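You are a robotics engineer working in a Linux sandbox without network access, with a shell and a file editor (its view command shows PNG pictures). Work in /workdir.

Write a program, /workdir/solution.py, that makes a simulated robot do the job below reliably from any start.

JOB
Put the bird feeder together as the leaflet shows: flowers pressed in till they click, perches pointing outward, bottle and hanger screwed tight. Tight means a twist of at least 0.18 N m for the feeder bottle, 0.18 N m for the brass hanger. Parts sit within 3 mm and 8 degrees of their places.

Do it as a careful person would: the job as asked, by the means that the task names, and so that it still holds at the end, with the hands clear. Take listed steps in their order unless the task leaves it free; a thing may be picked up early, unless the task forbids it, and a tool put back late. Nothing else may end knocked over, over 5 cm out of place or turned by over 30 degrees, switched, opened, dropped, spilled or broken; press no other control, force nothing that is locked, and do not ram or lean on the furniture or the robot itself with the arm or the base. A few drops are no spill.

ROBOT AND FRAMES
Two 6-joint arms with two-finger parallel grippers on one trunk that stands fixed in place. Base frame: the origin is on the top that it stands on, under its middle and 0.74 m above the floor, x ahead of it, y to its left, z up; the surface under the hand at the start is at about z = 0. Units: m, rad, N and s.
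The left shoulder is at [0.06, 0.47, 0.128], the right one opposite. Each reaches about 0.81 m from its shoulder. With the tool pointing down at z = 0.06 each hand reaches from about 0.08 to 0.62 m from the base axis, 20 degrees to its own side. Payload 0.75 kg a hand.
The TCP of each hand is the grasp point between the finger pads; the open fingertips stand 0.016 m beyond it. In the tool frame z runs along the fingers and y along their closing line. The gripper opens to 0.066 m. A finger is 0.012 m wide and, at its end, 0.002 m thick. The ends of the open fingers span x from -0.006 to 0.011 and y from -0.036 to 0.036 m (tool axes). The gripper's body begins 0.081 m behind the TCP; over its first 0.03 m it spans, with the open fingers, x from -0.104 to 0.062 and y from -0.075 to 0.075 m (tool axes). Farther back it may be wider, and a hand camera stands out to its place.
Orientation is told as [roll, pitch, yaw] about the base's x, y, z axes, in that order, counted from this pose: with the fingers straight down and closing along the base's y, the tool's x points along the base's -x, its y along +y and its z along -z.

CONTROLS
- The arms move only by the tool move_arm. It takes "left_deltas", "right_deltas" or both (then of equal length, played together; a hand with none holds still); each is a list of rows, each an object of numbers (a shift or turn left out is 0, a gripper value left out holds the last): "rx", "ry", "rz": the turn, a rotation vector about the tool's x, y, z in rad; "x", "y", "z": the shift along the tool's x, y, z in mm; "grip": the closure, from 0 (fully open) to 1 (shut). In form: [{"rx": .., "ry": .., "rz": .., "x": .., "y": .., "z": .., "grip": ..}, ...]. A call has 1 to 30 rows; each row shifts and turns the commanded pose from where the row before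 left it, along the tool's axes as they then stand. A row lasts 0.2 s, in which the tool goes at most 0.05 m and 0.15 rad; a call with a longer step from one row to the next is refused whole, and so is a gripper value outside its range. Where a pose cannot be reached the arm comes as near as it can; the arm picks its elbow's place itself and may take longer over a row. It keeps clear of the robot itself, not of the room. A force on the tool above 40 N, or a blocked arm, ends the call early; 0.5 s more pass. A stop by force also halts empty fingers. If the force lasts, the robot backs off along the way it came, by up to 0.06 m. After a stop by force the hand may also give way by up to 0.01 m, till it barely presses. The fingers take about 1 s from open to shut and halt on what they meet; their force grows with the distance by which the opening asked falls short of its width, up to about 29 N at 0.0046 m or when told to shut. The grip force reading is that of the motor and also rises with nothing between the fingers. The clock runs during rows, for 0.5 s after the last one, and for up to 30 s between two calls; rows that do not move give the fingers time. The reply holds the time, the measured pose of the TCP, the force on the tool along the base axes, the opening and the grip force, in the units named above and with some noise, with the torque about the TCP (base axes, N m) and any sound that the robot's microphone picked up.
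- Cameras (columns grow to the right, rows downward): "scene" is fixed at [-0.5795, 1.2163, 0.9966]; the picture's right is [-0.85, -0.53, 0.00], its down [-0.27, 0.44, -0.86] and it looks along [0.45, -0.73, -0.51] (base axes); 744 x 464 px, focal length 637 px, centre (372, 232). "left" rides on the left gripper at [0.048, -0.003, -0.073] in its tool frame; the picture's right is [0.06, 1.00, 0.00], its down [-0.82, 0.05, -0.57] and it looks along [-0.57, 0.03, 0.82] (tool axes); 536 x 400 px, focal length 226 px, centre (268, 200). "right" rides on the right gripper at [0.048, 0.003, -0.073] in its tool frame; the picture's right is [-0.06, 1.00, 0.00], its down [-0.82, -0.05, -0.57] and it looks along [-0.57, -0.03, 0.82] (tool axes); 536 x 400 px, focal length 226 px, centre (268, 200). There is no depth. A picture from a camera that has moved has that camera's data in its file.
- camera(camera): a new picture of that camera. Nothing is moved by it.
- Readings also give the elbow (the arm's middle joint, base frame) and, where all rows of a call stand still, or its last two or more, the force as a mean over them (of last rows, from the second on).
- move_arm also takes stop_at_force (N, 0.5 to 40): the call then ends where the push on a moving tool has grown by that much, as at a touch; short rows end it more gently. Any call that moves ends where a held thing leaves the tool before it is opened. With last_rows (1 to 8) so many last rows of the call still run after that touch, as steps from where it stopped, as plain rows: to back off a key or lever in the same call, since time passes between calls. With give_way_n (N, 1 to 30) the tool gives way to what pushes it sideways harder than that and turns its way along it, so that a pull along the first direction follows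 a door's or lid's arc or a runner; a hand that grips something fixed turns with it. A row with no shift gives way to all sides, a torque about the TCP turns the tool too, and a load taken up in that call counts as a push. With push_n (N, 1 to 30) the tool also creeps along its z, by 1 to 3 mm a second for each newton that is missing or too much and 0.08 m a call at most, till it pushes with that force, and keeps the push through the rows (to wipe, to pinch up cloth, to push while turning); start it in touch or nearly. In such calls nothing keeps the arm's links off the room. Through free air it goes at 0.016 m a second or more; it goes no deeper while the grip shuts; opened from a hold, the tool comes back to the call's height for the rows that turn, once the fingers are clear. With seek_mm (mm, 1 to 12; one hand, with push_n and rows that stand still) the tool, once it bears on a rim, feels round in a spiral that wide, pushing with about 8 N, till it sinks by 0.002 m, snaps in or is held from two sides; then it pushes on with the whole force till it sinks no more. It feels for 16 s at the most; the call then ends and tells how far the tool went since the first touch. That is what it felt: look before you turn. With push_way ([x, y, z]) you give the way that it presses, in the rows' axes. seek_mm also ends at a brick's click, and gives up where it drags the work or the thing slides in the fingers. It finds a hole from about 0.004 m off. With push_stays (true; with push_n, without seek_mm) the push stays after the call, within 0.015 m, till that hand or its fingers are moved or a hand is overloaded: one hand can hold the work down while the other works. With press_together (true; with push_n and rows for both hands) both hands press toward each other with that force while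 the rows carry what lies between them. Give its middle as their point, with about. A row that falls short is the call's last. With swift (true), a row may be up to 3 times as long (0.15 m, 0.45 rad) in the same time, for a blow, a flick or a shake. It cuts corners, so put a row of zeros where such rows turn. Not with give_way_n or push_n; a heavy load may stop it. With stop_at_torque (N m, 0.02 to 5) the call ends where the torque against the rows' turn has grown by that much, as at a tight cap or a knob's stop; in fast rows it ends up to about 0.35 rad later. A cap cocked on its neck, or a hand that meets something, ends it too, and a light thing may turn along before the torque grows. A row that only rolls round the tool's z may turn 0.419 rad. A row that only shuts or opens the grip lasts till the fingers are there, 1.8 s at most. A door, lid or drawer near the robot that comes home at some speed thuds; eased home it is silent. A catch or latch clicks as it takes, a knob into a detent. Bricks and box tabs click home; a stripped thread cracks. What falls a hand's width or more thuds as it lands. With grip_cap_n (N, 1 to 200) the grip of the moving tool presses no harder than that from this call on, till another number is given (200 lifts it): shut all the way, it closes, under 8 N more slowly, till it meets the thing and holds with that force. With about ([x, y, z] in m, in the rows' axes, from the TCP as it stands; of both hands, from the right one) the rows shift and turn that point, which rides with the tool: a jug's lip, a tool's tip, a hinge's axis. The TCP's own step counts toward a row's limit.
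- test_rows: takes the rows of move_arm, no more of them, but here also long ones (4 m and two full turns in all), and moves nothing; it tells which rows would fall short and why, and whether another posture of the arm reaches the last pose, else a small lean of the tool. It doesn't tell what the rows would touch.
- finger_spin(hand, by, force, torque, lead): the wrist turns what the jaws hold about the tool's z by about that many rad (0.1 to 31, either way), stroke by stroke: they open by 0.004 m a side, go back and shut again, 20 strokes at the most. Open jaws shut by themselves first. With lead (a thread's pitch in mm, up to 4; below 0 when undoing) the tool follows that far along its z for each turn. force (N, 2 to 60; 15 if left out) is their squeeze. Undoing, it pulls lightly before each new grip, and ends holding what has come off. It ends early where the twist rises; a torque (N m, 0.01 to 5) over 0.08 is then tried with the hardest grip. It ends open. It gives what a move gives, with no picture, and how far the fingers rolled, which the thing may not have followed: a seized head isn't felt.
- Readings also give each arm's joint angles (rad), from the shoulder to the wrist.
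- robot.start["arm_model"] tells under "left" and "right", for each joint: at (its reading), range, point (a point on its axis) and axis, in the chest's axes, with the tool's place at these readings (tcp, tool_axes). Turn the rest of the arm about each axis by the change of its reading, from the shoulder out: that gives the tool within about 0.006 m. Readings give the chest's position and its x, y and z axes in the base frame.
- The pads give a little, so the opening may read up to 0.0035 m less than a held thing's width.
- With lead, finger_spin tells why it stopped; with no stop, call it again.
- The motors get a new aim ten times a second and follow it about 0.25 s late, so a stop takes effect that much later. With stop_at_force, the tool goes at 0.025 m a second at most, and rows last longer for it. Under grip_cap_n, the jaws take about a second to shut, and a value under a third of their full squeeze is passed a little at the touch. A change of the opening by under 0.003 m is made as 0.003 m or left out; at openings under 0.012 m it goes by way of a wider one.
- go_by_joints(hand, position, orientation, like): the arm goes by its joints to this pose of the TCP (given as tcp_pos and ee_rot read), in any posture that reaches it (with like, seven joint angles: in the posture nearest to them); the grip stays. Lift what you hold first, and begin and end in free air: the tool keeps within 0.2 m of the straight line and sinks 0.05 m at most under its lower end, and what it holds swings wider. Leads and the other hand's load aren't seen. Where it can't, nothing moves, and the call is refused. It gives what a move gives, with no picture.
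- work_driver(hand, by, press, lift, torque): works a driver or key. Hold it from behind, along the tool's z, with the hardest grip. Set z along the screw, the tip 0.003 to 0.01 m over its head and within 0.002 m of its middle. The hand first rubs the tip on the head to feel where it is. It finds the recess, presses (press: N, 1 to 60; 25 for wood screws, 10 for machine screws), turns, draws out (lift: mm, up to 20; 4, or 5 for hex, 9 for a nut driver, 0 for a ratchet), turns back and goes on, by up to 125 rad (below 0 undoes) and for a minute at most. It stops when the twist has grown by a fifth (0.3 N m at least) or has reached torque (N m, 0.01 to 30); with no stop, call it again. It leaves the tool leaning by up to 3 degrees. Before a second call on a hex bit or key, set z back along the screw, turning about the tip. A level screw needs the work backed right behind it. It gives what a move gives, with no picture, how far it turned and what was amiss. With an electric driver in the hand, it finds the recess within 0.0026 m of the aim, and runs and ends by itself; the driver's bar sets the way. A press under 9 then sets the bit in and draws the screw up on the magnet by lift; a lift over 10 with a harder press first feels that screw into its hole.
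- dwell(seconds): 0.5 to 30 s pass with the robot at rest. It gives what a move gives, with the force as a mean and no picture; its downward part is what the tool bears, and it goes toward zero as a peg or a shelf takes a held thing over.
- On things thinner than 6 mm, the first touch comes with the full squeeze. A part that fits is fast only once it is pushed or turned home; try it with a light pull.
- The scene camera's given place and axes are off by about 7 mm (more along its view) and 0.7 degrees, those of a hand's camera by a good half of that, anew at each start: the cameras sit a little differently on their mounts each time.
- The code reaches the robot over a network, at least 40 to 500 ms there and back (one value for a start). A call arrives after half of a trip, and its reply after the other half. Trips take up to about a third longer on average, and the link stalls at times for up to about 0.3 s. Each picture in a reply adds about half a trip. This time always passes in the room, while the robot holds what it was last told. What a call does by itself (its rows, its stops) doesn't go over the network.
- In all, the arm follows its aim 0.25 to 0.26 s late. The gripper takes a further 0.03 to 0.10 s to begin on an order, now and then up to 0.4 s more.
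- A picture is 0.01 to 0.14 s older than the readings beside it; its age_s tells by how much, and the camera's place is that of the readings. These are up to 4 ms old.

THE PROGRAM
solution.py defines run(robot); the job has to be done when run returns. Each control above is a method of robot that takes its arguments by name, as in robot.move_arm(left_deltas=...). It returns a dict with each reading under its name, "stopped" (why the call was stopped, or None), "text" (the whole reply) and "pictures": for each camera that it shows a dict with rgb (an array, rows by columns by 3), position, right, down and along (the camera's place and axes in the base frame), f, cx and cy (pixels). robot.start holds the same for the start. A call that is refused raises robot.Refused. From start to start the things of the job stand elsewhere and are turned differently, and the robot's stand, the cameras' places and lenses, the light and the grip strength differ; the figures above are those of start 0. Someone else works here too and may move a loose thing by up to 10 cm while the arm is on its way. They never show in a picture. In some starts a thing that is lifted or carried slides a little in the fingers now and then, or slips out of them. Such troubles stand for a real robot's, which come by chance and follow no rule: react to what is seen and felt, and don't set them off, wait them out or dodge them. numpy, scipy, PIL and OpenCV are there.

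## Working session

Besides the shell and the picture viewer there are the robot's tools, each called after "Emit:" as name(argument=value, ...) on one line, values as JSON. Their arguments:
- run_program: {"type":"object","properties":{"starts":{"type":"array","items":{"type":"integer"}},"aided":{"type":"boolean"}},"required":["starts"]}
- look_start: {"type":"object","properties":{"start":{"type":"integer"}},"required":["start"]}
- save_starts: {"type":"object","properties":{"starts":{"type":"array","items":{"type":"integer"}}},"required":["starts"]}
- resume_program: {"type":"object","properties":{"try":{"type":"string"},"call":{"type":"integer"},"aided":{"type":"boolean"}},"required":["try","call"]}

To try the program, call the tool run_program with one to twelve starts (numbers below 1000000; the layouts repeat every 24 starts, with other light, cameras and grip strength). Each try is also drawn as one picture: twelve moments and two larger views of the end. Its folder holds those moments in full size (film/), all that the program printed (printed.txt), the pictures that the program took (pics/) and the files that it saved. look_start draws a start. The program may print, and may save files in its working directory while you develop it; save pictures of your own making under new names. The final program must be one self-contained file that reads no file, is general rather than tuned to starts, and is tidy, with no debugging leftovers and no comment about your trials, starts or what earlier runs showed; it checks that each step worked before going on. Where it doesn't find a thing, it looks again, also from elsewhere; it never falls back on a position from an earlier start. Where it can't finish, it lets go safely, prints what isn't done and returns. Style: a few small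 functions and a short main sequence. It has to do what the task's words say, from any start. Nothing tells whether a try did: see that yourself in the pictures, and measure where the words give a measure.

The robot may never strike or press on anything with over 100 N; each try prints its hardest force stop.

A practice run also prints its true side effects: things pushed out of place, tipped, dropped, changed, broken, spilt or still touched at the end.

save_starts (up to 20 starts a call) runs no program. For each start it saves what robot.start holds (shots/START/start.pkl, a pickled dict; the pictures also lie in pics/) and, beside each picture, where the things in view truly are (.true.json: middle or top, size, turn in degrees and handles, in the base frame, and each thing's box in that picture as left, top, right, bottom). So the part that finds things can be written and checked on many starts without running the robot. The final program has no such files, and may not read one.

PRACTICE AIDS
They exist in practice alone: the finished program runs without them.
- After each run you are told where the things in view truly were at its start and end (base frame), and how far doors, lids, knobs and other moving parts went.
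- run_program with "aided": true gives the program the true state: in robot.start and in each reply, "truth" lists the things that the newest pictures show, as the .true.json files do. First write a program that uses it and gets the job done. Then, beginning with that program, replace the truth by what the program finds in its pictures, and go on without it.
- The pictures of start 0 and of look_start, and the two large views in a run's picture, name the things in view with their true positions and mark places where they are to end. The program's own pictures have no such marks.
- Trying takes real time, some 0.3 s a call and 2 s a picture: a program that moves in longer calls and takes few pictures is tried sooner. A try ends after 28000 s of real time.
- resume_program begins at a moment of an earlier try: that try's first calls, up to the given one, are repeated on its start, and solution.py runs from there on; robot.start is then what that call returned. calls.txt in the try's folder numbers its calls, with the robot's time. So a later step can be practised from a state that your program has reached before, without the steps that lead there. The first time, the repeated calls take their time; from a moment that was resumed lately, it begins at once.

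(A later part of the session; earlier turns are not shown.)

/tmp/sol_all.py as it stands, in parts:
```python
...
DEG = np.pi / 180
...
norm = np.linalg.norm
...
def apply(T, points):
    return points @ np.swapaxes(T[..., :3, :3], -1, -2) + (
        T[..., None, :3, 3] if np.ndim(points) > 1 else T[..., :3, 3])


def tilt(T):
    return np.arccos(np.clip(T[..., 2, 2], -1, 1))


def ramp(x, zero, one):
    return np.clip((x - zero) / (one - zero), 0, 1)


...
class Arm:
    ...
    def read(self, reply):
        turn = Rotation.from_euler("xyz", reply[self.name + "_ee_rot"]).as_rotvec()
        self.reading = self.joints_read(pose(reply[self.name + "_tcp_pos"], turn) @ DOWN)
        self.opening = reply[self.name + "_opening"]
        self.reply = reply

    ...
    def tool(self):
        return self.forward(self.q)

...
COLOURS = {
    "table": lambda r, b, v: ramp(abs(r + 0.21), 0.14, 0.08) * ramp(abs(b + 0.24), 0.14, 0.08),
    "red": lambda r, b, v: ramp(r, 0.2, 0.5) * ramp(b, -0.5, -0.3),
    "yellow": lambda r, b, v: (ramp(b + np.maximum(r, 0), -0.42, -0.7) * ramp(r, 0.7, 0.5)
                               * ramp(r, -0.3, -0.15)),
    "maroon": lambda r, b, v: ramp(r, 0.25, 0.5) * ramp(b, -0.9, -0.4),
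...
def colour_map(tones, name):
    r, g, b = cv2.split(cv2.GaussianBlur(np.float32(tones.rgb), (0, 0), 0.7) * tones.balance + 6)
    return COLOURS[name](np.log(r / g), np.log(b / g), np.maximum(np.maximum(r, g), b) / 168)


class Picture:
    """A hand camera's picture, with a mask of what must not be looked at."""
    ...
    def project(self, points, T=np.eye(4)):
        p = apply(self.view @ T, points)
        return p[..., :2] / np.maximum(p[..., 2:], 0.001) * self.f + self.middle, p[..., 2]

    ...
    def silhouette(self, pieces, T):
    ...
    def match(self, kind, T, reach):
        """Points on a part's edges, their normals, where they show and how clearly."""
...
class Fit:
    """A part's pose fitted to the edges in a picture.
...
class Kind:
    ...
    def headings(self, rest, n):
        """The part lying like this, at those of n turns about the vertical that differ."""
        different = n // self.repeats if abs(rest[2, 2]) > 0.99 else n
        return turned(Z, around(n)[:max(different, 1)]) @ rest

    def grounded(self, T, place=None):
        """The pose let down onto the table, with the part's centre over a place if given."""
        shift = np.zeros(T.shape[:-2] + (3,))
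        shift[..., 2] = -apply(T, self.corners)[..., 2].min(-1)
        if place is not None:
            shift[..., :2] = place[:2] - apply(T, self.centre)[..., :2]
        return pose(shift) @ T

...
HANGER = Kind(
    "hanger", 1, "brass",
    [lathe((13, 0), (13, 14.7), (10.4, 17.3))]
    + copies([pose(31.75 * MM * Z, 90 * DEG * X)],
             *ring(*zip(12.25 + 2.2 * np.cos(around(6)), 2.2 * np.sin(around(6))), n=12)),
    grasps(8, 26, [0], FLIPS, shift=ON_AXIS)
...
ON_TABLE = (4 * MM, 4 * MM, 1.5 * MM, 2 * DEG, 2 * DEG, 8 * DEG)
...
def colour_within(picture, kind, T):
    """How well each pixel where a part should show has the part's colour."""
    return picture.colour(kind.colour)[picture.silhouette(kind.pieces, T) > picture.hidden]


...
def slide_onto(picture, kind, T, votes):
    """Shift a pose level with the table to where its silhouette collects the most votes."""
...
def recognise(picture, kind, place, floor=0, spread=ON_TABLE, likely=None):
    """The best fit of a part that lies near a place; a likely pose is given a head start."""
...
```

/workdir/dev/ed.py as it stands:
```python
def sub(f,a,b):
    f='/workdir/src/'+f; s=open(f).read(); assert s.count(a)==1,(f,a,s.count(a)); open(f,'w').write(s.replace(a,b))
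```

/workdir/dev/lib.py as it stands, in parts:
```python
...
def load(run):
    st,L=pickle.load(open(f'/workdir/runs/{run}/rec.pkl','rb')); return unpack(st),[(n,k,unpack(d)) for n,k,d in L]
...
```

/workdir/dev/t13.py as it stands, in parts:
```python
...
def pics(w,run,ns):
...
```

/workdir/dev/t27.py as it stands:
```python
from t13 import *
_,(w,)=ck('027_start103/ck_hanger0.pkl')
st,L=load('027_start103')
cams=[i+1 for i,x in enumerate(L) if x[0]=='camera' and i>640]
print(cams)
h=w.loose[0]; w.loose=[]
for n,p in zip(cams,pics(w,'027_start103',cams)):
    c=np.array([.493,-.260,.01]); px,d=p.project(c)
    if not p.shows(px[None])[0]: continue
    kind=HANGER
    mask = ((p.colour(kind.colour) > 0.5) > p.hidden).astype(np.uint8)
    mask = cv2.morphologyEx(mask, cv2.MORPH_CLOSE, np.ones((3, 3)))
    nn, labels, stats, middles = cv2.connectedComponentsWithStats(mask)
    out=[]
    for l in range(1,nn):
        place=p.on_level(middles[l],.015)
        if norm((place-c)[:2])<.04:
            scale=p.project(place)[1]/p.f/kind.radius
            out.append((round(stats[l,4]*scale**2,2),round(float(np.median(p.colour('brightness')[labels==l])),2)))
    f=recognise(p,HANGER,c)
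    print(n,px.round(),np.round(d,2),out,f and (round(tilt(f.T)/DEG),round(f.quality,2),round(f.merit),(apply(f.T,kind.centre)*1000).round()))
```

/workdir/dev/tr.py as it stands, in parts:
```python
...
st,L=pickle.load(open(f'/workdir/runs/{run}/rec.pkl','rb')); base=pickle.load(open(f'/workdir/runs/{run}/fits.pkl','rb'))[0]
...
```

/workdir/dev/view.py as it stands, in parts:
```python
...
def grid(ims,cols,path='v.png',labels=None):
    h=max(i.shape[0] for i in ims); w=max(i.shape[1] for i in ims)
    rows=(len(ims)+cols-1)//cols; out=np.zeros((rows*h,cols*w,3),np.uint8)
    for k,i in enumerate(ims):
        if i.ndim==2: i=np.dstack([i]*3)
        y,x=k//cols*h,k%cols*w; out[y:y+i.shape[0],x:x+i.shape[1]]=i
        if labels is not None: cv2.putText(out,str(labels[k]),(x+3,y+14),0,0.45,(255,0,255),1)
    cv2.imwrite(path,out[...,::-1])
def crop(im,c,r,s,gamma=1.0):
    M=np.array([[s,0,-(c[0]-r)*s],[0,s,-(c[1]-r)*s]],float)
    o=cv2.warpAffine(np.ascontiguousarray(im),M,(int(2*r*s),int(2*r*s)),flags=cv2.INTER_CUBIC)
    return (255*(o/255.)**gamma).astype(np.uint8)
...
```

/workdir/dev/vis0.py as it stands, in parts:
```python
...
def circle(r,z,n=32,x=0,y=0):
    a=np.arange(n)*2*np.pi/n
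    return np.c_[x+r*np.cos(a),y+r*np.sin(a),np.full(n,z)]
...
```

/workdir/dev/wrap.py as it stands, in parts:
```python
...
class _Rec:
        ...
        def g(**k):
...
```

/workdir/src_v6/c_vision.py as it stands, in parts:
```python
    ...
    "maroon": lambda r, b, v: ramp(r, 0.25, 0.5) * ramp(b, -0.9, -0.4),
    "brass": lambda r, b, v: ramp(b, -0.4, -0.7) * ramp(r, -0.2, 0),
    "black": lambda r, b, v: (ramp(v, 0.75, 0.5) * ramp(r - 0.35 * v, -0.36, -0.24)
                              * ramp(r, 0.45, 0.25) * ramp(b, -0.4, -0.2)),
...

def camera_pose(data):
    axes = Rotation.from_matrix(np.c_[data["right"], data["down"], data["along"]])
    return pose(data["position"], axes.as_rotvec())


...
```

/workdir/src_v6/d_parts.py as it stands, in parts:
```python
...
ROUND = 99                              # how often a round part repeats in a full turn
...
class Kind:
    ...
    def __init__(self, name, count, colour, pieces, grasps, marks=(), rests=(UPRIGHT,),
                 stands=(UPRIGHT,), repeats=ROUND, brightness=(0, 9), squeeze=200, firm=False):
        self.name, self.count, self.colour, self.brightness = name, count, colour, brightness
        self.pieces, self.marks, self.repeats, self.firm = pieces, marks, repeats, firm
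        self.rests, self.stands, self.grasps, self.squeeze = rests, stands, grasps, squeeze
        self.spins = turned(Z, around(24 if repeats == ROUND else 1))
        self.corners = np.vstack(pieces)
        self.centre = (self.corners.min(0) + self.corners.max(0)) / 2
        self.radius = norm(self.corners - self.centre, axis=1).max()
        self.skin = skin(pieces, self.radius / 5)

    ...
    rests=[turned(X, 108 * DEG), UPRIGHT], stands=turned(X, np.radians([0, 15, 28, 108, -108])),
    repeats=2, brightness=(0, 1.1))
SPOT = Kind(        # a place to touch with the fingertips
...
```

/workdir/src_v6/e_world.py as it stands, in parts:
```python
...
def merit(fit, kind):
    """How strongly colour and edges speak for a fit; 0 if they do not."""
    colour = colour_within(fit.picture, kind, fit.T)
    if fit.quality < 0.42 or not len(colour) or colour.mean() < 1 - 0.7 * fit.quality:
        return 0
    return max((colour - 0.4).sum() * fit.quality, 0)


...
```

View /workdir/v.png

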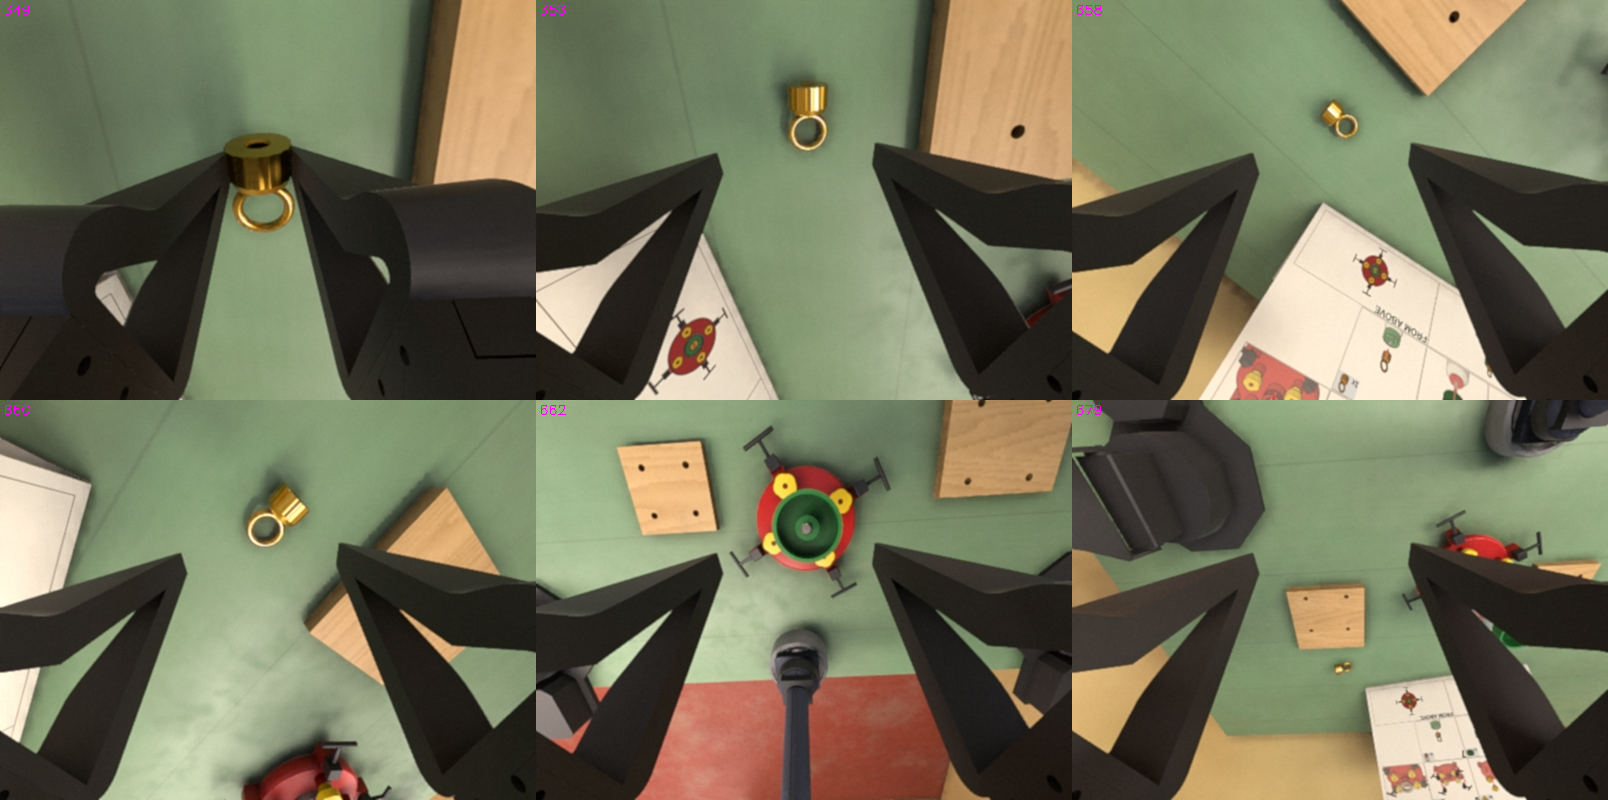

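```bash
cd /workdir/dev; cat > t28.py <<'E'
from t13 import *
_,(w,)=ck('027_start103/ck_hanger0.pkl')
ims=[]
for n,p in zip((656,658,660),pics(w,'027_start103',(656,658,660))):
    c=np.array([.493,-.260,.01]); px,d=p.project(c); kind=HANGER
    print(n,p.arm.balance)
    votes = (2 * p.colour(kind.colour) - 1) * (p.hidden == 0)
    for rest in kind.rests:
        poses = kind.grounded(kind.headings(rest, 24), c)
        slid = sorted([slide_onto(p, kind, T, votes) for T in poses],key=lambda g:-g[0])
        for s,T in slid[:2]:
            size = kind.radius * p.f / p.project(kind.centre, T)[1]
            f=Fit(p,kind,T,ON_TABLE,max(size/4,5)); print(round(s),round(tilt(f.T)/DEG),round(f.quality,2),round(f.support),colour_within(p,kind,f.T).mean().round(2))
    ims+=[crop(p.rgb,px.astype(int),45,5,1),crop(np.uint8(np.dstack([p.colour('brass')]*3)*255),px.astype(int),45,5,1)]
    if n==656:
        x,y=px.astype(int)
        print((p.rgb[y-22,x-24:x+26:2]).T); print(p.rgb[y+10,x-24:x+26].T)
grid(ims,4,'/workdir/v.png')
E
python t28.py
```

```text
656 [0.992 1.059 1.086]
66 107 0.3 38 0.53
43 107 0.29 35 0.54
450 1 0.3 24 0.61
434 0 0.29 23 0.62
[[ 88  79  68  61  55  76  81 119 115 122 152 146 146 155 203 147 184 255 251 255 238 187 228 123  94]
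 [103  91  80  71  60  72  67  89  79  84 111 104 104 111 154 105 160 240 239 255 214 145 181  92  83]
 [ 80  73  63  55  44  43  19  26  15  18  39  31  30  29  60  32 106 163 175 229 158  48  77  18  35]]
[[110 107 103  96  87  80  75  72  74  82  98 116 141 193 241 224 158 111  93  88  90  90  89  89  90  90  90  89  91  90  91  92  94  92  89  86  78  66  52  46  45  49  68 100 134 169 211 224 176 127]
 [131 128 122 113 102  93  87  83  80  79  81  89 109 163 210 193 132  96  91  94  99 100  98  99 100 100 101 100 102  99 101 103 104 103 100  96  87  72  56  48  44  42  49  72  98 130 177 197 157 120]
 [ 98  95  91  86  77  70  66  63  58  50  40  37  54 106 151 132  78  56  61  70  73  74  72  73  75  76  77  76  77  76  78  79  80  79  76  74  67  56  42  36  33  25  20  23  33  54  94 117  91  71]]
658 [0.992 1.059 1.086]
-14 108 0.25 20 0.49
-15 108 0.32 26 0.49
78 0 0.31 16 0.54
75 0 0.25 12 0.56
660 [0.992 1.059 1.086]
-121 108 0.27 34 0.49
-164 107 0.28 34 0.5
187 1 0.22 17 0.52
185 1 0.2 17 0.53
```

View /workdir/v.png

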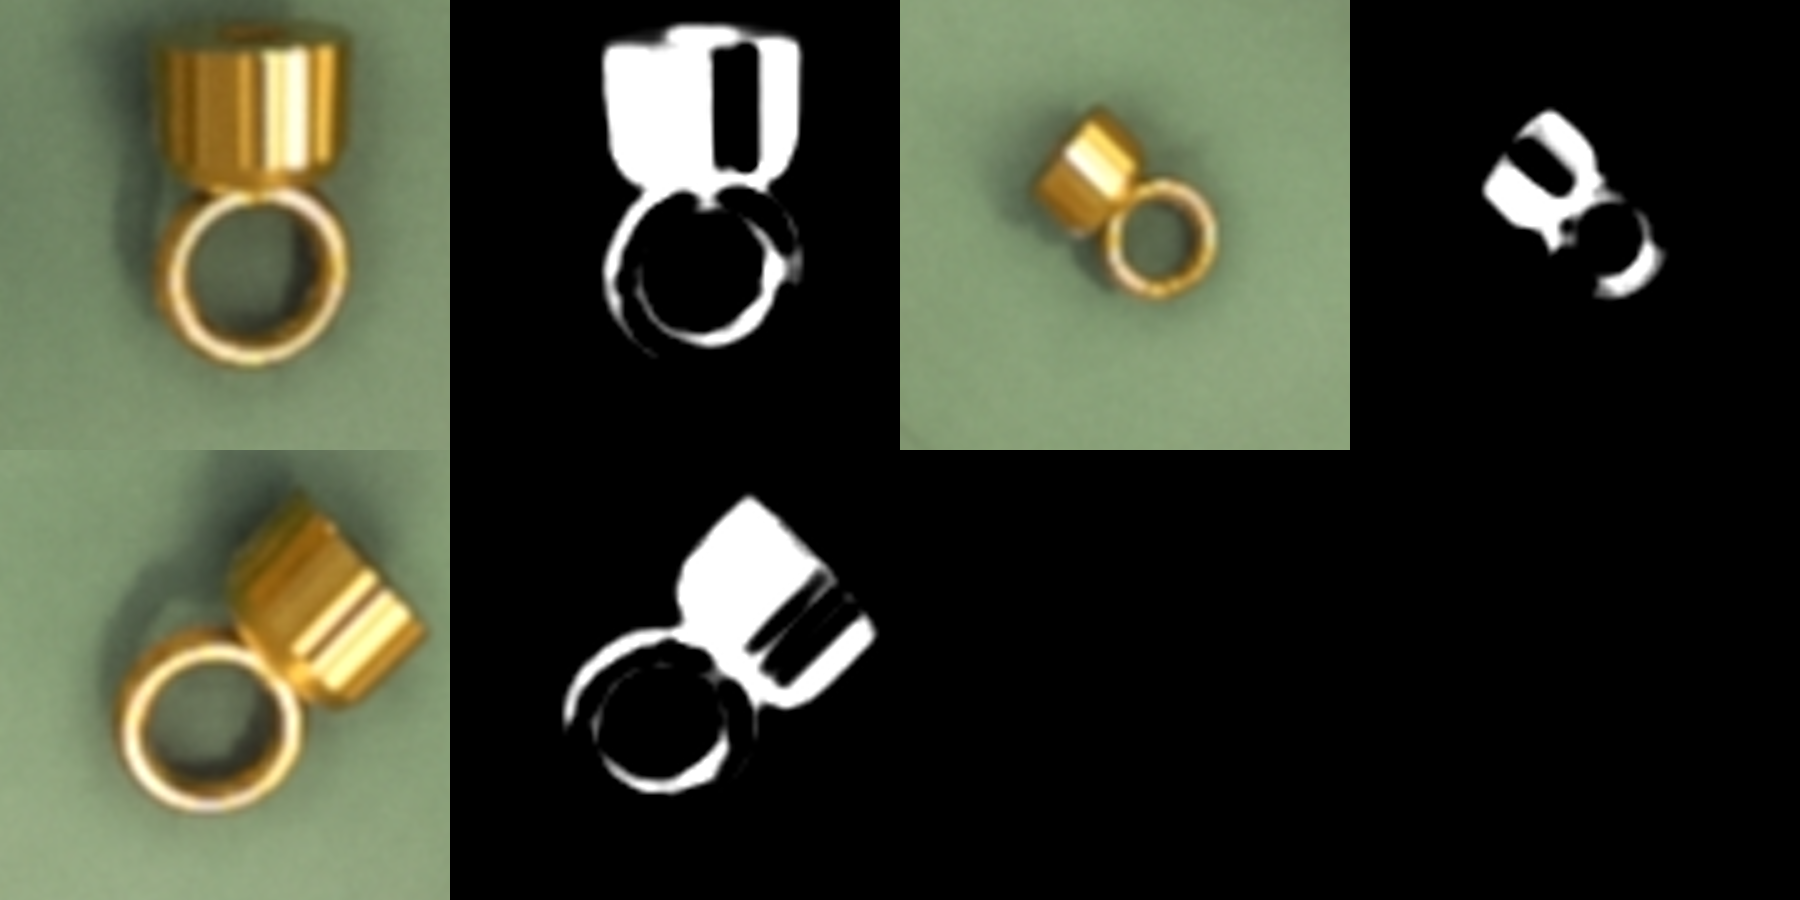

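```bash
cd /workdir/dev; cat ed.py; cat t17.py; cp -r ../src ../src_v6b; python - <<'E'
from ed import sub
sub('c_vision.py','''    "brass": lambda r, b, v: ramp(b, -0.4, -0.7) * ramp(r, -0.2, 0),
''','''    "brass": lambda r, b, v: with_glints(ramp(b, -0.4, -0.7) * ramp(r, -0.2, 0),
                                         ramp(r, -0.17, -0.08) * ramp(v, 0.7, 0.9)),
''')
sub('c_vision.py','''def camera_pose(data):''','''def with_glints(metal, pale):
    """A metal's colour, with the narrow pale streaks that lie next to it."""
    streaks = cv2.morphologyEx(pale * (1 - metal), cv2.MORPH_TOPHAT, np.ones((13, 13)))
    return metal + streaks * cv2.dilate(metal, np.ones((11, 11)))


def camera_pose(data):''')
E
python t28.py | grep -v '^ \|^\[\['; python t27.py
```

```text
def sub(f,a,b):
    f='/workdir/src/'+f; s=open(f).read(); assert s.count(a)==1,(f,a,s.count(a)); open(f,'w').write(s.replace(a,b))
from t16 import *
import json,glob
for run in sys.argv[1:]:
    w,P=quick(run); t=time.process_time(); w.update(P); t=time.process_time()-t
    tr=[x for f in glob.glob('../shots/%d/pics/*.true.json'%(int(run.split('start')[1])%24)) for x in json.load(open(f))['things']]
    print(run,'cpu %.0f'%t,len(w.loose))
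    for p in w.loose:
        c=[(norm(np.array(x['centre'])[:2]-p.place[:2]),x) for x in tr if p.kind.name in x['name'] and 'holder' not in x['name']]
        e,x=min(c,key=lambda c:c[0])
        print('   ',p.kind.name,(p.place*1000).round(),'t',round(tilt(p.T)/DEG),x['tilt'],'votes',round(p.votes,2),'err %.1f'%(e*1000),'z',x['centre'][2], '<<<<' if e>.005 or abs(tilt(p.T)/DEG-x['tilt'])>10 else '')
656 [0.992 1.059 1.086]
1400 108 0.47 60 0.85
1133 108 0.45 56 0.85
1081 2 0.3 24 0.86
1072 1 0.32 25 0.85
658 [0.992 1.059 1.086]
454 108 0.62 48 0.82
372 108 0.59 45 0.82
317 0 0.26 14 0.78
309 0 0.28 13 0.79
660 [0.992 1.059 1.086]
1296 109 0.46 56 0.86
1002 108 0.45 55 0.87
911 0 0.2 16 0.79
900 1 0.21 18 0.8
[649, 656, 658, 660, 662, 668, 670, 672, 674, 676, 679, 681, 683, 685, 687, 689, 693, 695, 697, 699, 701, 704, 707, 709, 711, 713, 715, 719, 721, 723, 725, 727, 730, 732, 734, 736, 738, 740, 744, 746, 748, 750, 752, 755, 757, 759, 761, 763]
649 [261. 182.] 0.12 [(np.float64(1.61), 0.65)] None
656 [267. 122.] 0.16 [(np.float64(1.15), 1.02)] (108, np.float64(0.47), 432, array([ 490., -261.,    8.]))
658 [268. 124.] 0.27 [(np.float64(1.16), 1.03)] (108, np.float64(0.62), 182, array([ 490., -261.,    9.]))
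660 [268. 119.] 0.16 [(np.float64(1.16), 1.03)] (109, np.float64(0.46), 395, array([ 489., -262.,    9.]))
679 [272. 268.] 0.58 [(np.float64(1.32), 0.91)] (108, np.float64(0.44), 25, array([ 492., -260.,   10.]))
681 [268. 229.] 0.51 [(np.float64(1.05), 0.94)] None
683 [264. 179.] 0.43 [(np.float64(1.21), 0.94)] (108, np.float64(0.46), 42, array([ 490., -261.,   10.]))
685 [261. 113.] 0.37 [(np.float64(1.18), 0.97)] (108, np.float64(0.64), 87, array([ 490., -261.,   10.]))
687 [254.  32.] 0.3 [(np.float64(1.4), 0.97)] (107, np.float64(0.62), 173, array([ 490., -261.,   10.]))
689 [291. 304.] 0.46 [(np.float64(1.23), 0.83)] (108, np.float64(0.56), 52, array([ 490., -261.,   10.]))
704 [288. 255.] 0.56 [(np.float64(1.03), 0.93)] None
707 [287. 216.] 0.48 [(np.float64(1.12), 0.95)] (108, np.float64(0.44), 30, array([ 491., -261.,   10.]))
709 [287. 159.] 0.41 [(np.float64(1.23), 0.96)] (108, np.float64(0.52), 63, array([ 490., -261.,   10.]))
711 [285.  86.] 0.34 [(np.float64(1.35), 0.96)] (108, np.float64(0.73), 152, array([ 490., -261.,   10.]))
715 [291. 306.] 0.45 [(np.float64(1.41), 0.82)] (108, np.float64(0.61), 68, array([ 490., -261.,   10.]))
730 [259. 278.] 0.61 [(np.float64(1.32), 0.92)] None
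732 [253. 243.] 0.53 [(np.float64(1.03), 0.93)] None
734 [246. 198.] 0.46 [(np.float64(1.36), 0.92)] (108, np.float64(0.49), 49, array([ 490., -261.,   10.]))
736 [239. 135.] 0.4 [(np.float64(1.26), 0.94)] (108, np.float64(0.66), 88, array([ 490., -261.,   10.]))
738 [229.  64.] 0.34 [(np.float64(1.4), 0.96)] (107, np.float64(0.69), 160, array([ 490., -261.,   10.]))
740 [292. 306.] 0.45 [(np.float64(1.37), 0.81)] (108, np.float64(0.63), 65, array([ 490., -261.,   10.]))
755 [280. 262.] 0.57 [(np.float64(1.23), 0.91)] None
757 [278. 223.] 0.49 [(np.float64(1.2), 0.95)] None
759 [276. 169.] 0.42 [(np.float64(1.21), 0.94)] (108, np.float64(0.53), 55, array([ 490., -261.,   10.]))
761 [271.  99.] 0.36 [(np.float64(1.3), 0.95)] (107, np.float64(0.64), 107, array([ 490., -261.,   10.]))
763 [268.  13.] 0.28 [(np.float64(0.91), 1.04), (np.float64(0.19), 0.85)] (108, np.float64(0.59), 146, array([ 490., -261.,   10.]))
```

View /workdir/v.png

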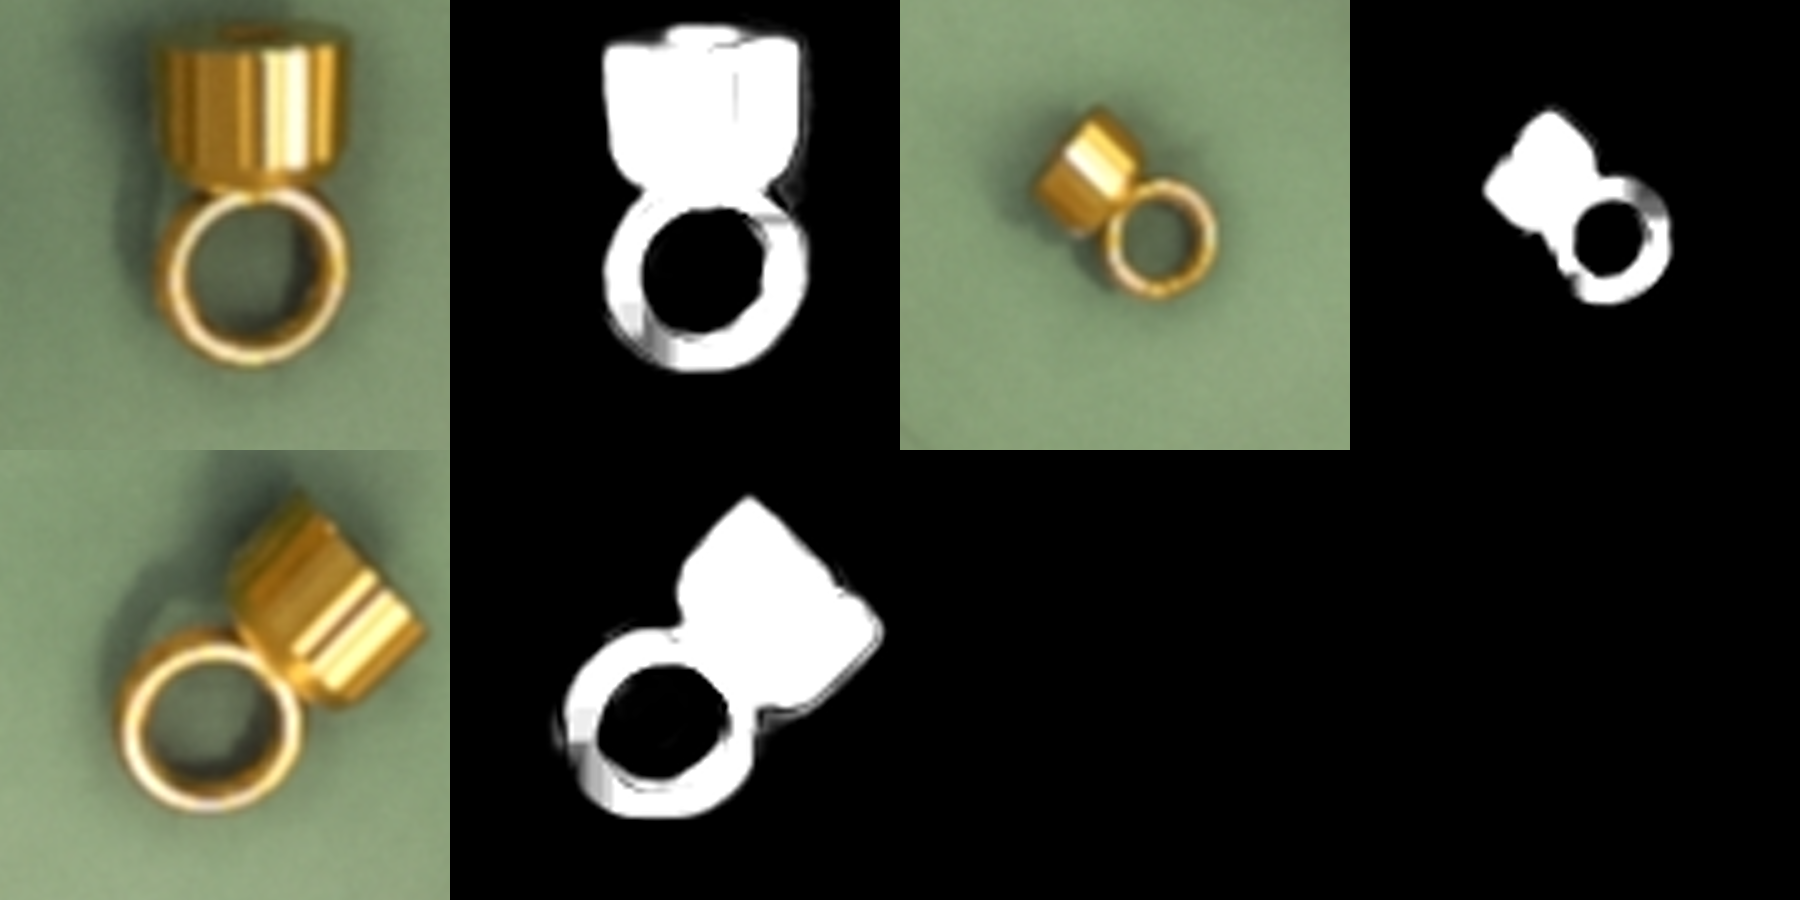

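```bash
cd /workdir/dev; cat > t29.py <<'E'
from t13 import *
_,(w,)=ck('027_start103/ck_hanger0.pkl')
ims=[]
for n,p in zip((656,660),pics(w,'027_start103',(656,660))):
    c=np.array([.493,-.260,.01]); px,d=p.project(c); kind=HANGER
    f=recognise(p,kind,c); s=10; r=42; off=px.astype(int)-r
    im=cv2.resize(p.rgb[off[1]:off[1]+2*r,off[0]:off[0]+2*r],None,fx=s,fy=s,interpolation=cv2.INTER_CUBIC)
    P,N,E,C=map(np.concatenate,zip(*p.match(kind,f.T,3)))
    U=p.project(P)[0]
    for u,e,cl in zip(U,E,C):
        cv2.circle(im,tuple(((u-off+.5)*s).astype(int)),3,(0,255,255),-1); cv2.circle(im,tuple(((e-off+.5)*s).astype(int)),3,(int(255*cl),0,255-int(255*cl)),-1)
    print(n,f.quality,len(P),C.mean(),np.abs(((E-U)*N).sum(1)).mean())
    ims.append(im)
grid(ims,2,'/workdir/v.png')
E
python t29.py
```

```text
656 0.472253269752656 123 0.9775563393666492 1.0366299975136972
660 0.46284833342956283 118 0.9813157201318418 1.18003547791808
```

View /workdir/v.png

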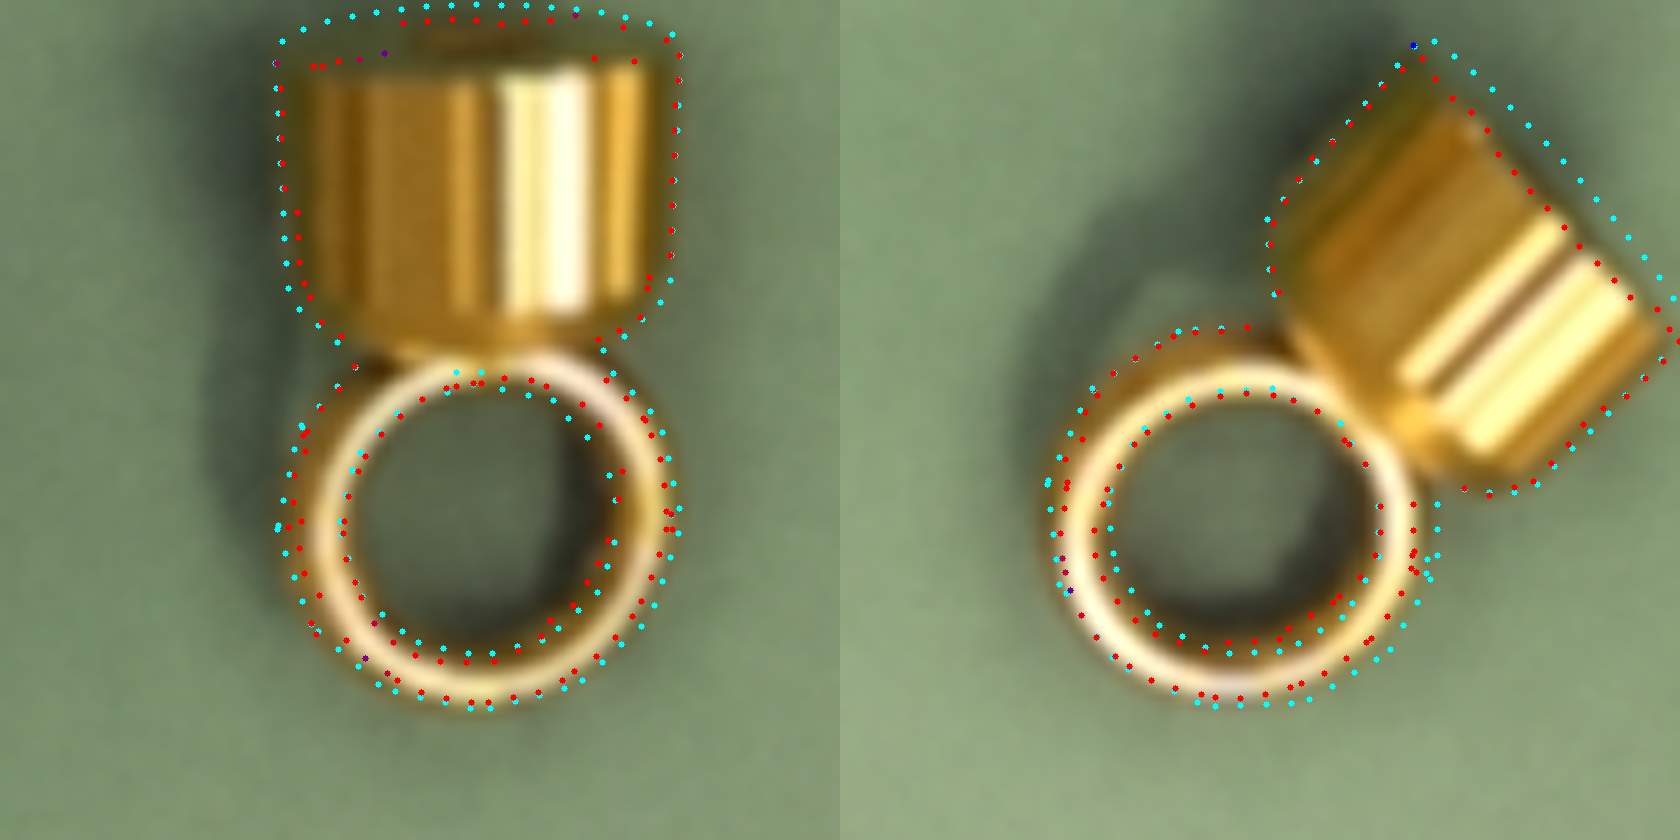

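```bash
cd /workdir/dev; nproc; cat > t30.py <<'E'
from t13 import *
from multiprocessing import Pool
new=S.COLOURS['brass']; old=lambda r, b, v: ramp(b, -0.4, -0.7) * ramp(r, -0.2, 0)
fe=Picture.find_edges
def fe2(self, colour, pixels, normals, reach):
    keep=self.rgb; 
    rgb=np.log(np.float32(self.rgb)+20); self.rgb=np.float32(100*(rgb-rgb.mean(2,keepdims=True)))
    try: return fe(self,colour,pixels,normals,reach)
    finally: self.rgb=keep
def one(run):
    if not os.path.exists(f'../runs/{run}/ck_hanger0.pkl'): return []
    n0,(w,)=ck(f'{run}/ck_hanger0.pkl'); base,F=pickle.load(open(f'../runs/{run}/fits.pkl','rb'))
    if base: return []
    best={}
    for f in F:
        if f[1]=='hanger' and f[0]>n0 and f[3]>.36 and f[3]*f[4]>best.get(f[0],(0,)*5)[3]*best.get(f[0],(0,)*5)[4]: best[f[0]]=f
    ns=sorted(best); out=[]
    for n,p in zip(ns,pics(w,run,ns)):
        T=p.eye@best[n][2].astype(float); T[:3,:3]=Rotation.from_matrix(T[:3,:3]).as_matrix(); row=[]
        for col,f in((old,fe),(new,fe),(new,fe2)):
            S.COLOURS['brass']=col; S.colour_map.cache_clear(); Picture.find_edges=f
            fit=Fit(p,HANGER,T,ON_TABLE,8); row+=[fit.quality,colour_within(p,HANGER,fit.T).mean(),norm(apply(fit.T,HANGER.centre)-apply(T,HANGER.centre))*1000]
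        m=p.silhouette(HANGER.pieces,T)>p.hidden
        out.append((run,n,p.opening<.028,apply(T,HANGER.centre)[2]>.1,row,np.median(p.colour('brightness')[m])))
    return out
runs=sorted(os.path.basename(r) for r in glob.glob('../runs/02[5-7]_*'))
R=sum(Pool(4).map(one,runs),[])
for name,sel in (('table',lambda r:not r[2] and not r[3]),('held',lambda r:r[2]),('fitted',lambda r:not r[2] and r[3])):
    A=np.array([r[4] for r in R if sel(r)]); print(name,len(A)); print(np.percentile(A,(2,10,50,90,98),axis=0)); print('bright',np.percentile([r[5] for r in R if sel(r)],(50,90,100)))
for r in R:
    if r[4][3]<.47 and not r[2] and not r[3]: print(r[:2],np.array(r[4]))
E
time python t30.py
```

```text
2
table 94
[[0.474 0.584 0.028 0.492 0.852 0.053 0.45  0.838 0.178]
 [0.534 0.775 0.087 0.536 0.881 0.176 0.481 0.886 0.286]
 [0.607 0.89  0.721 0.621 0.922 0.74  0.564 0.92  0.643]
 [0.704 0.942 1.417 0.718 0.968 1.461 0.671 0.967 1.088]
 [0.754 0.964 2.104 0.758 0.98  2.122 0.726 0.974 1.358]]
bright [0.909 1.019 1.061]
held 58
[[0.427 0.782 0.011 0.465 0.791 0.046 0.447 0.804 0.061]
 [0.493 0.808 0.041 0.497 0.824 0.108 0.527 0.815 0.203]
 [0.615 0.84  0.21  0.6   0.856 0.306 0.618 0.86  0.526]
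 [0.665 0.954 0.797 0.653 0.971 0.956 0.699 0.977 1.995]
 [0.687 0.959 2.029 0.664 0.976 2.104 0.717 0.981 4.534]]
bright [0.615 0.767 1.053]
fitted 18
[[0.431 0.772 0.051 0.42  0.845 0.043 0.382 0.852 0.245]
 [0.519 0.805 0.083 0.487 0.853 0.069 0.434 0.858 0.273]
 [0.559 0.854 0.27  0.556 0.878 0.305 0.502 0.907 0.705]
 [0.608 0.874 0.667 0.597 0.903 0.536 0.553 0.924 1.228]
 [0.632 0.907 1.431 0.622 0.938 1.241 0.575 0.94  1.725]]
bright [0.864 0.929 0.951]
('027_start103', 763) [0.434 0.59  0.457 0.385 0.833 0.284 0.439 0.837 0.596]
real	0m15.385s
user	0m27.264s
sys	0m1.192s
```

```bash
cd /workdir/dev; python - <<'E'
from ed import sub
sub('d_parts.py','''repeats=ROUND, brightness=(0, 9), squeeze=200, firm=False):
        self.name, self.count, self.colour, self.brightness = name, count, colour, brightness
''','''repeats=ROUND, brightness=(0, 9), squeeze=200, firm=False,
                 clarity=0.42):
        self.name, self.count, self.colour, self.brightness = name, count, colour, brightness
        self.clarity = clarity      # the least quality of a fit that counts as a sighting
''')
sub('d_parts.py','''repeats=2, brightness=(0, 1.1))''','''repeats=2, brightness=(0, 1.2), clarity=0.36)''')
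sub('e_world.py','''fit.quality < 0.42 or''','''fit.quality < kind.clarity or''')
E
cat t16.py; cat tr.py; python tr.py 027_start103 634 646; cat > t31.py <<'E'
from t13 import *
_,(w,)=ck('027_start103/ck_hanger0.pkl'); st,L=load('027_start103'); a=w.arms[1]
for n in range(632,645):
    name,k,d=L[n-1]
    if name=='camera': print(n,'camera'); continue
    a.read(d); print(n,name,len(k.get('right_deltas',[])),(a.tool[:3,3]*1000).round(),a.q,d['right_ft_force'],d['right_torque'],d['stopped'] and 'STOP')
    if n==637:
        for r in k['right_deltas']: print('   ',r)
        print(d['text'])
E
python t31.py
```

```text
from t14 import *
def quick(run):
    f='/tmp/sv_%s.pkl'%run
    if not os.path.exists(f):
        w,P=surveyed(run); pickle.dump(([(a.offset,a.mount) for a in w.arms],w.dish.T,w.leaflet,w.holders),open(f,'wb'))
    w,P=pictures_of(run,24); c,T,w.leaflet,w.holders=pickle.load(open(f,'rb')); w.dish=Part(DISH,T)
    for a,(o,m) in zip(w.arms,c): a.offset,a.mount=o,m
    for p in P: p.place()
    return w,P
if __name__=='__main__':
  for run,c in (('024_start44',(.348,-.298,.019)),('008_start9',(0.396, -0.087, 0.017))):
    w,P=quick(run); c=np.array(c)
    for ip,p in enumerate(P):
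        u,d=p.project(c)
        if not(d>0 and 25<u[0]<510 and 25<u[1]<375 and p.shows(u[None])[0]): continue
        out=[]
        for floors,spread in (((0,.018),ON_TABLE),((0,.0055,.018),ON_TABLE),((0,.018),(4*MM,4*MM,4*MM,5*DEG,5*DEG,8*DEG))):
            f=recognise(p,PERCH,c,floors,spread)
            if not f: out.append('-'*40); continue
            v=0
            for q in P:
                col=colour_within(q,PERCH,f.T); v+=(col-.4).sum()/(len(col)+200)
            out.append('z%3.0f t%3.0f q%.2f m%4.0f v%5.2f'%(apply(f.T,PERCH.centre)[2]*1000,tilt(f.T)/DEG,f.quality,f.merit,v))
        s=(c-p.eye[:3,3]); print(run,ip,'d%.2f slant%3.0f'%(d,np.arccos(-s[2]/norm(s))/DEG),' | '.join(out))
# tr.py run from to [names]
from lib import *
run=os.path.basename(glob.glob(f'/workdir/runs/{sys.argv[1]}*')[0]); a,b=int(sys.argv[2]),int(sys.argv[3]); names=sys.argv[4:]
st,L=pickle.load(open(f'/workdir/runs/{run}/rec.pkl','rb')); base=pickle.load(open(f'/workdir/runs/{run}/fits.pkl','rb'))[0]
for n in range(a,b+1):
    name,k,d=L[n-1-base]
    if isinstance(d,str): print(n,d); continue
    if name=='camera':
        print(n,'camera',k['camera'],[(t['name'].split()[-1],np.round(np.array(t['centre'])*1000,1).tolist(),{x:t[x] for x in t if x not in('name','centre','size','box','handles','top')}) for t in d.get('truth',[]) if any(x in t['name'] for x in names)]); continue
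    h='left' if 'left_deltas' in k or k.get('hand')=='left' else 'right'; o='left' if h=='right' else 'right'
    print(n,name[:4],h,len(k.get(h+'_deltas',[])),{x:v for x,v in k.items() if x in('push_n','grip_cap_n','stop_at_torque','seek_mm')},np.array(d[h+'_tcp_pos'])*1000,'q5',d[h+'_joint angles'][6],'F',d[h+'_ft_force'],'T',d[h+'_torque'],'op',d[h+'_opening'],'|',np.array(d[o+'_tcp_pos'])*1000,d[o+'_ft_force'],d[o+'_torque'][2])
634 move right 14 {} [ 531.6 -257.4  100.8] q5 0.34 F [-16.2, -6.0, -3.1] T [-0.16, 0.16, 0.05] op 0.0661 | [304.8 471.9 300.1] [4.9, 0.4, 3.9] 0.03
635 camera right []
636 move right 2 {'grip_cap_n': 200} [ 532.5 -257.2  100.6] q5 0.34 F [4.7, 2.4, 2.4] T [-0.19, 0.31, 0.01] op 0.038 | [304.7 471.8 300. ] [3.4, 0.0, 1.3] -0.01
637 move right 18 {} [ 522.8 -251.1  136.5] q5 -0.119 F [-3.3, -1.1, -1.4] T [-0.16, 0.18, -0.02] op 0.038 | [304.6 471.9 300. ] [-0.4, 1.0, 0.7] -0.02
638 go_b right 0 {} [ 517.9 -253.9  160.6] q5 -0.12 F [-8.1, -4.7, -8.2] T [0.19, -0.27, -0.04] op 0.038 | [304.6 471.9 300. ] [-0.1, -0.2, 0.9] -0.01
639 move right 9 {} [ 513.2 -245.9   61.5] q5 -0.623 F [-13.4, -8.2, -3.5] T [0.16, -0.3, 0.05] op 0.038 | [304.6 471.9 299.9] [0.1, -0.6, 0.7] 0.02
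640 camera right []
641 move right 7 {} [ 510.  -252.8   33.6] q5 -0.614 F [10.4, 5.3, -0.7] T [-0.23, 0.22, 0.01] op 0.038 | [304.6 471.9 299.9] [-0.1, -0.3, 0.4] -0.03
642 move right 4 {} [ 508.9 -253.6   34.9] q5 -0.616 F [0.9, -0.5, -1.5] T [-0.02, 0.3, -0.04] op 0.038 | [304.6 471.9 299.9] [-0.1, 0.2, 0.2] 0.02
643 move right 6 {} [ 507.7 -258.6   17.1] q5 -0.613 F [13.7, 7.2, -0.5] T [-0.13, 0.09, -0.04] op 0.038 | [304.6 471.9 299.9] [-0.3, -0.5, -0.8] 0.02
644 move right 4 {} [ 508.2 -256.9   22.3] q5 -0.613 F [9.6, 5.3, 0.7] T [-0.19, 0.3, -0.06] op 0.038 | [304.6 471.9 299.9] [0.2, -0.7, 0.1] 0.0
645 move right 4 {} [ 507.2 -257.7   20.4] q5 -0.613 F [-2.7, -2.0, -1.1] T [0.02, -0.11, 0.01] op 0.038 | [304.6 471.9 299.9] [0.7, 0.3, -0.6] 0.0
646 move right 2 {'grip_cap_n': 200} [ 507.2 -257.6   20.5] q5 -0.613 F [-1.7, -0.9, 0.5] T [0.04, -0.14, 0.01] op 0.0249 | [304.6 471.9 299.8] [0.3, -0.2, -0.5] -0.01
632 go_by_joints 0 [ 298. -470.  301.] [ 0.002 -0.375  1.705 -0.004  1.808 -0.003] [1.2, -0.8, -0.1] [0.01, 0.02, 0.02] None
633 move_arm 0 [ 298. -470.  301.] [ 0.001 -0.375  1.704 -0.004  1.808 -0.004] [-1.1, 0.5, -2.3] [0.03, -0.04, 0.03] None
634 move_arm 14 [ 528. -260.  100.] [0.384 0.816 0.743 0.098 1.82  0.395] [-16.2, -6.0, -3.1] [-0.16, 0.16, 0.05] None
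635 camera
636 move_arm 2 [ 529. -260.  100.] [0.384 0.817 0.74  0.098 1.818 0.397] [4.7, 2.4, 2.4] [-0.19, 0.31, 0.01] None
637 move_arm 18 [ 519. -254.  137.] [ 0.452  0.825  0.603 -0.034  1.967 -0.064] [-3.3, -1.1, -1.4] [-0.16, 0.18, -0.02] STOP
    {'x': 4.1, 'y': 1.1, 'z': -14.8, 'rx': 0.002, 'ry': 0.01, 'rz': 0.001}
    {'x': 5.1, 'y': 1.0, 'z': -19.9, 'rx': 0.001, 'ry': 0.0, 'rz': -0.003}
    {'x': 7.4, 'y': 2.4, 'z': -15.5, 'rx': 0.031, 'ry': -0.041, 'rz': -0.131}
    {'x': 1.7, 'y': 1.7, 'z': 1.3, 'rx': 0.034, 'ry': -0.0, 'rz': -0.121}
    {'x': 1.6, 'y': 1.8, 'z': 1.1, 'rx': 0.034, 'ry': 0.003, 'rz': -0.121}
    {'x': 1.3, 'y': 1.9, 'z': 0.8, 'rx': 0.033, 'ry': 0.006, 'rz': -0.121}
    {'x': 1.1, 'y': 2.1, 'z': 0.5, 'rx': 0.033, 'ry': 0.01, 'rz': -0.122}
    {'x': 0.9, 'y': 2.2, 'z': 0.3, 'rx': 0.031, 'ry': 0.013, 'rz': -0.122}
    {'x': 0.6, 'y': 2.2, 'z': 0.1, 'rx': 0.031, 'ry': 0.016, 'rz': -0.122}
    {'x': 0.5, 'y': 2.2, 'z': -0.2, 'rx': 0.028, 'ry': 0.02, 'rz': -0.123}
    {'x': 0.1, 'y': 1.7, 'z': -0.4, 'rx': 0.02, 'ry': 0.016, 'rz': -0.092}
    {'x': -5.5, 'y': -0.4, 'z': 19.5, 'rx': -0.007, 'ry': -0.004, 'rz': 0.01}
    {'x': -5.6, 'y': -0.4, 'z': 19.2, 'rx': -0.001, 'ry': -0.001, 'rz': 0.003}
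    {'x': -9.3, 'y': 0.3, 'z': 40.2, 'rx': -0.025, 'ry': 0.034, 'rz': -0.003}
    {'x': -5.5, 'y': -0.5, 'z': 19.2, 'rx': -0.001, 'ry': 0.0, 'rz': 0.002}
    {'x': -0.0, 'y': 0.0, 'z': 0.0, 'rx': 0.0, 'ry': 0.0, 'rz': -0.0}
    {'x': 2.2, 'y': -1.4, 'z': -12.6, 'rx': 0.017, 'ry': -0.017, 'rz': 0.0}
    {}
t: 1284.1
left_tcp_pos: [0.3046, 0.4719, 0.3]
left_ee_rot: [0.007, -0.021, 0.028]
left_ft_force: [-0.4, 1.0, 0.7]
left_torque: [-0.01, 0.03, -0.02]
left_opening: 0.0644
left_grasp_force: 0.0
left_joint angles: [-0.002, -0.365, 0.0, 1.7, -0.007, 1.785, 0.024]
left_elbow: [0.009, 0.47, 0.43]
right_tcp_pos: [0.5228, -0.2511, 0.1365]
right_ee_rot: [0.03, 0.227, 0.564]
right_ft_force: [-3.3, -1.1, -1.4]
right_torque: [-0.16, 0.18, -0.02]
right_opening: 0.038
right_grasp_force: 0.1
right_joint angles: [0.442, 0.824, 0.0, 0.606, 0.002, 1.943, -0.119]
right_elbow: [0.295, -0.3591, 0.2879]
right joints allow a turn about the tool's z of: [3.142, -2.793]
chest position: [-0.0, 0.0002, 0.1283]
chest axes: [[1.0, 0.0, 0.0], [0.0, 1.0, 0.0], [0.0, 0.0, 1.0]]
stops so far: 1, the hardest at 40 N
stopped in row 8 (right hand): the force on the tool passed its limit at 40 N (the readings are from after the stop); the commanded pose is now the measured one
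638 go_by_joints 0 [ 514. -256.  161.] [ 0.452  0.819  0.533 -0.034  2.046 -0.064] [-8.1, -4.7, -8.2] [0.19, -0.27, -0.04] None
639 move_arm 9 [ 511. -249.   63.] [ 0.524  0.798  0.913 -0.172  1.7   -0.566] [-13.4, -8.2, -3.5] [0.16, -0.3, 0.05] None
640 camera
641 move_arm 7 [ 507. -256.   35.] [ 0.513  0.798  1.008 -0.167  1.608 -0.557] [10.4, 5.3, -0.7] [-0.23, 0.22, 0.01] None
642 move_arm 4 [ 506. -257.   37.] [ 0.513  0.798  1.004 -0.167  1.621 -0.559] [0.9, -0.5, -1.5] [-0.02, 0.3, -0.04] None
643 move_arm 6 [ 505. -262.   19.] [ 0.506  0.798  1.064 -0.169  1.553 -0.558] [13.7, 7.2, -0.5] [-0.13, 0.09, -0.04] None
644 move_arm 4 [ 506. -260.   24.] [ 0.508  0.797  1.048 -0.168  1.571 -0.556] [9.6, 5.3, 0.7] [-0.19, 0.3, -0.06] None
```

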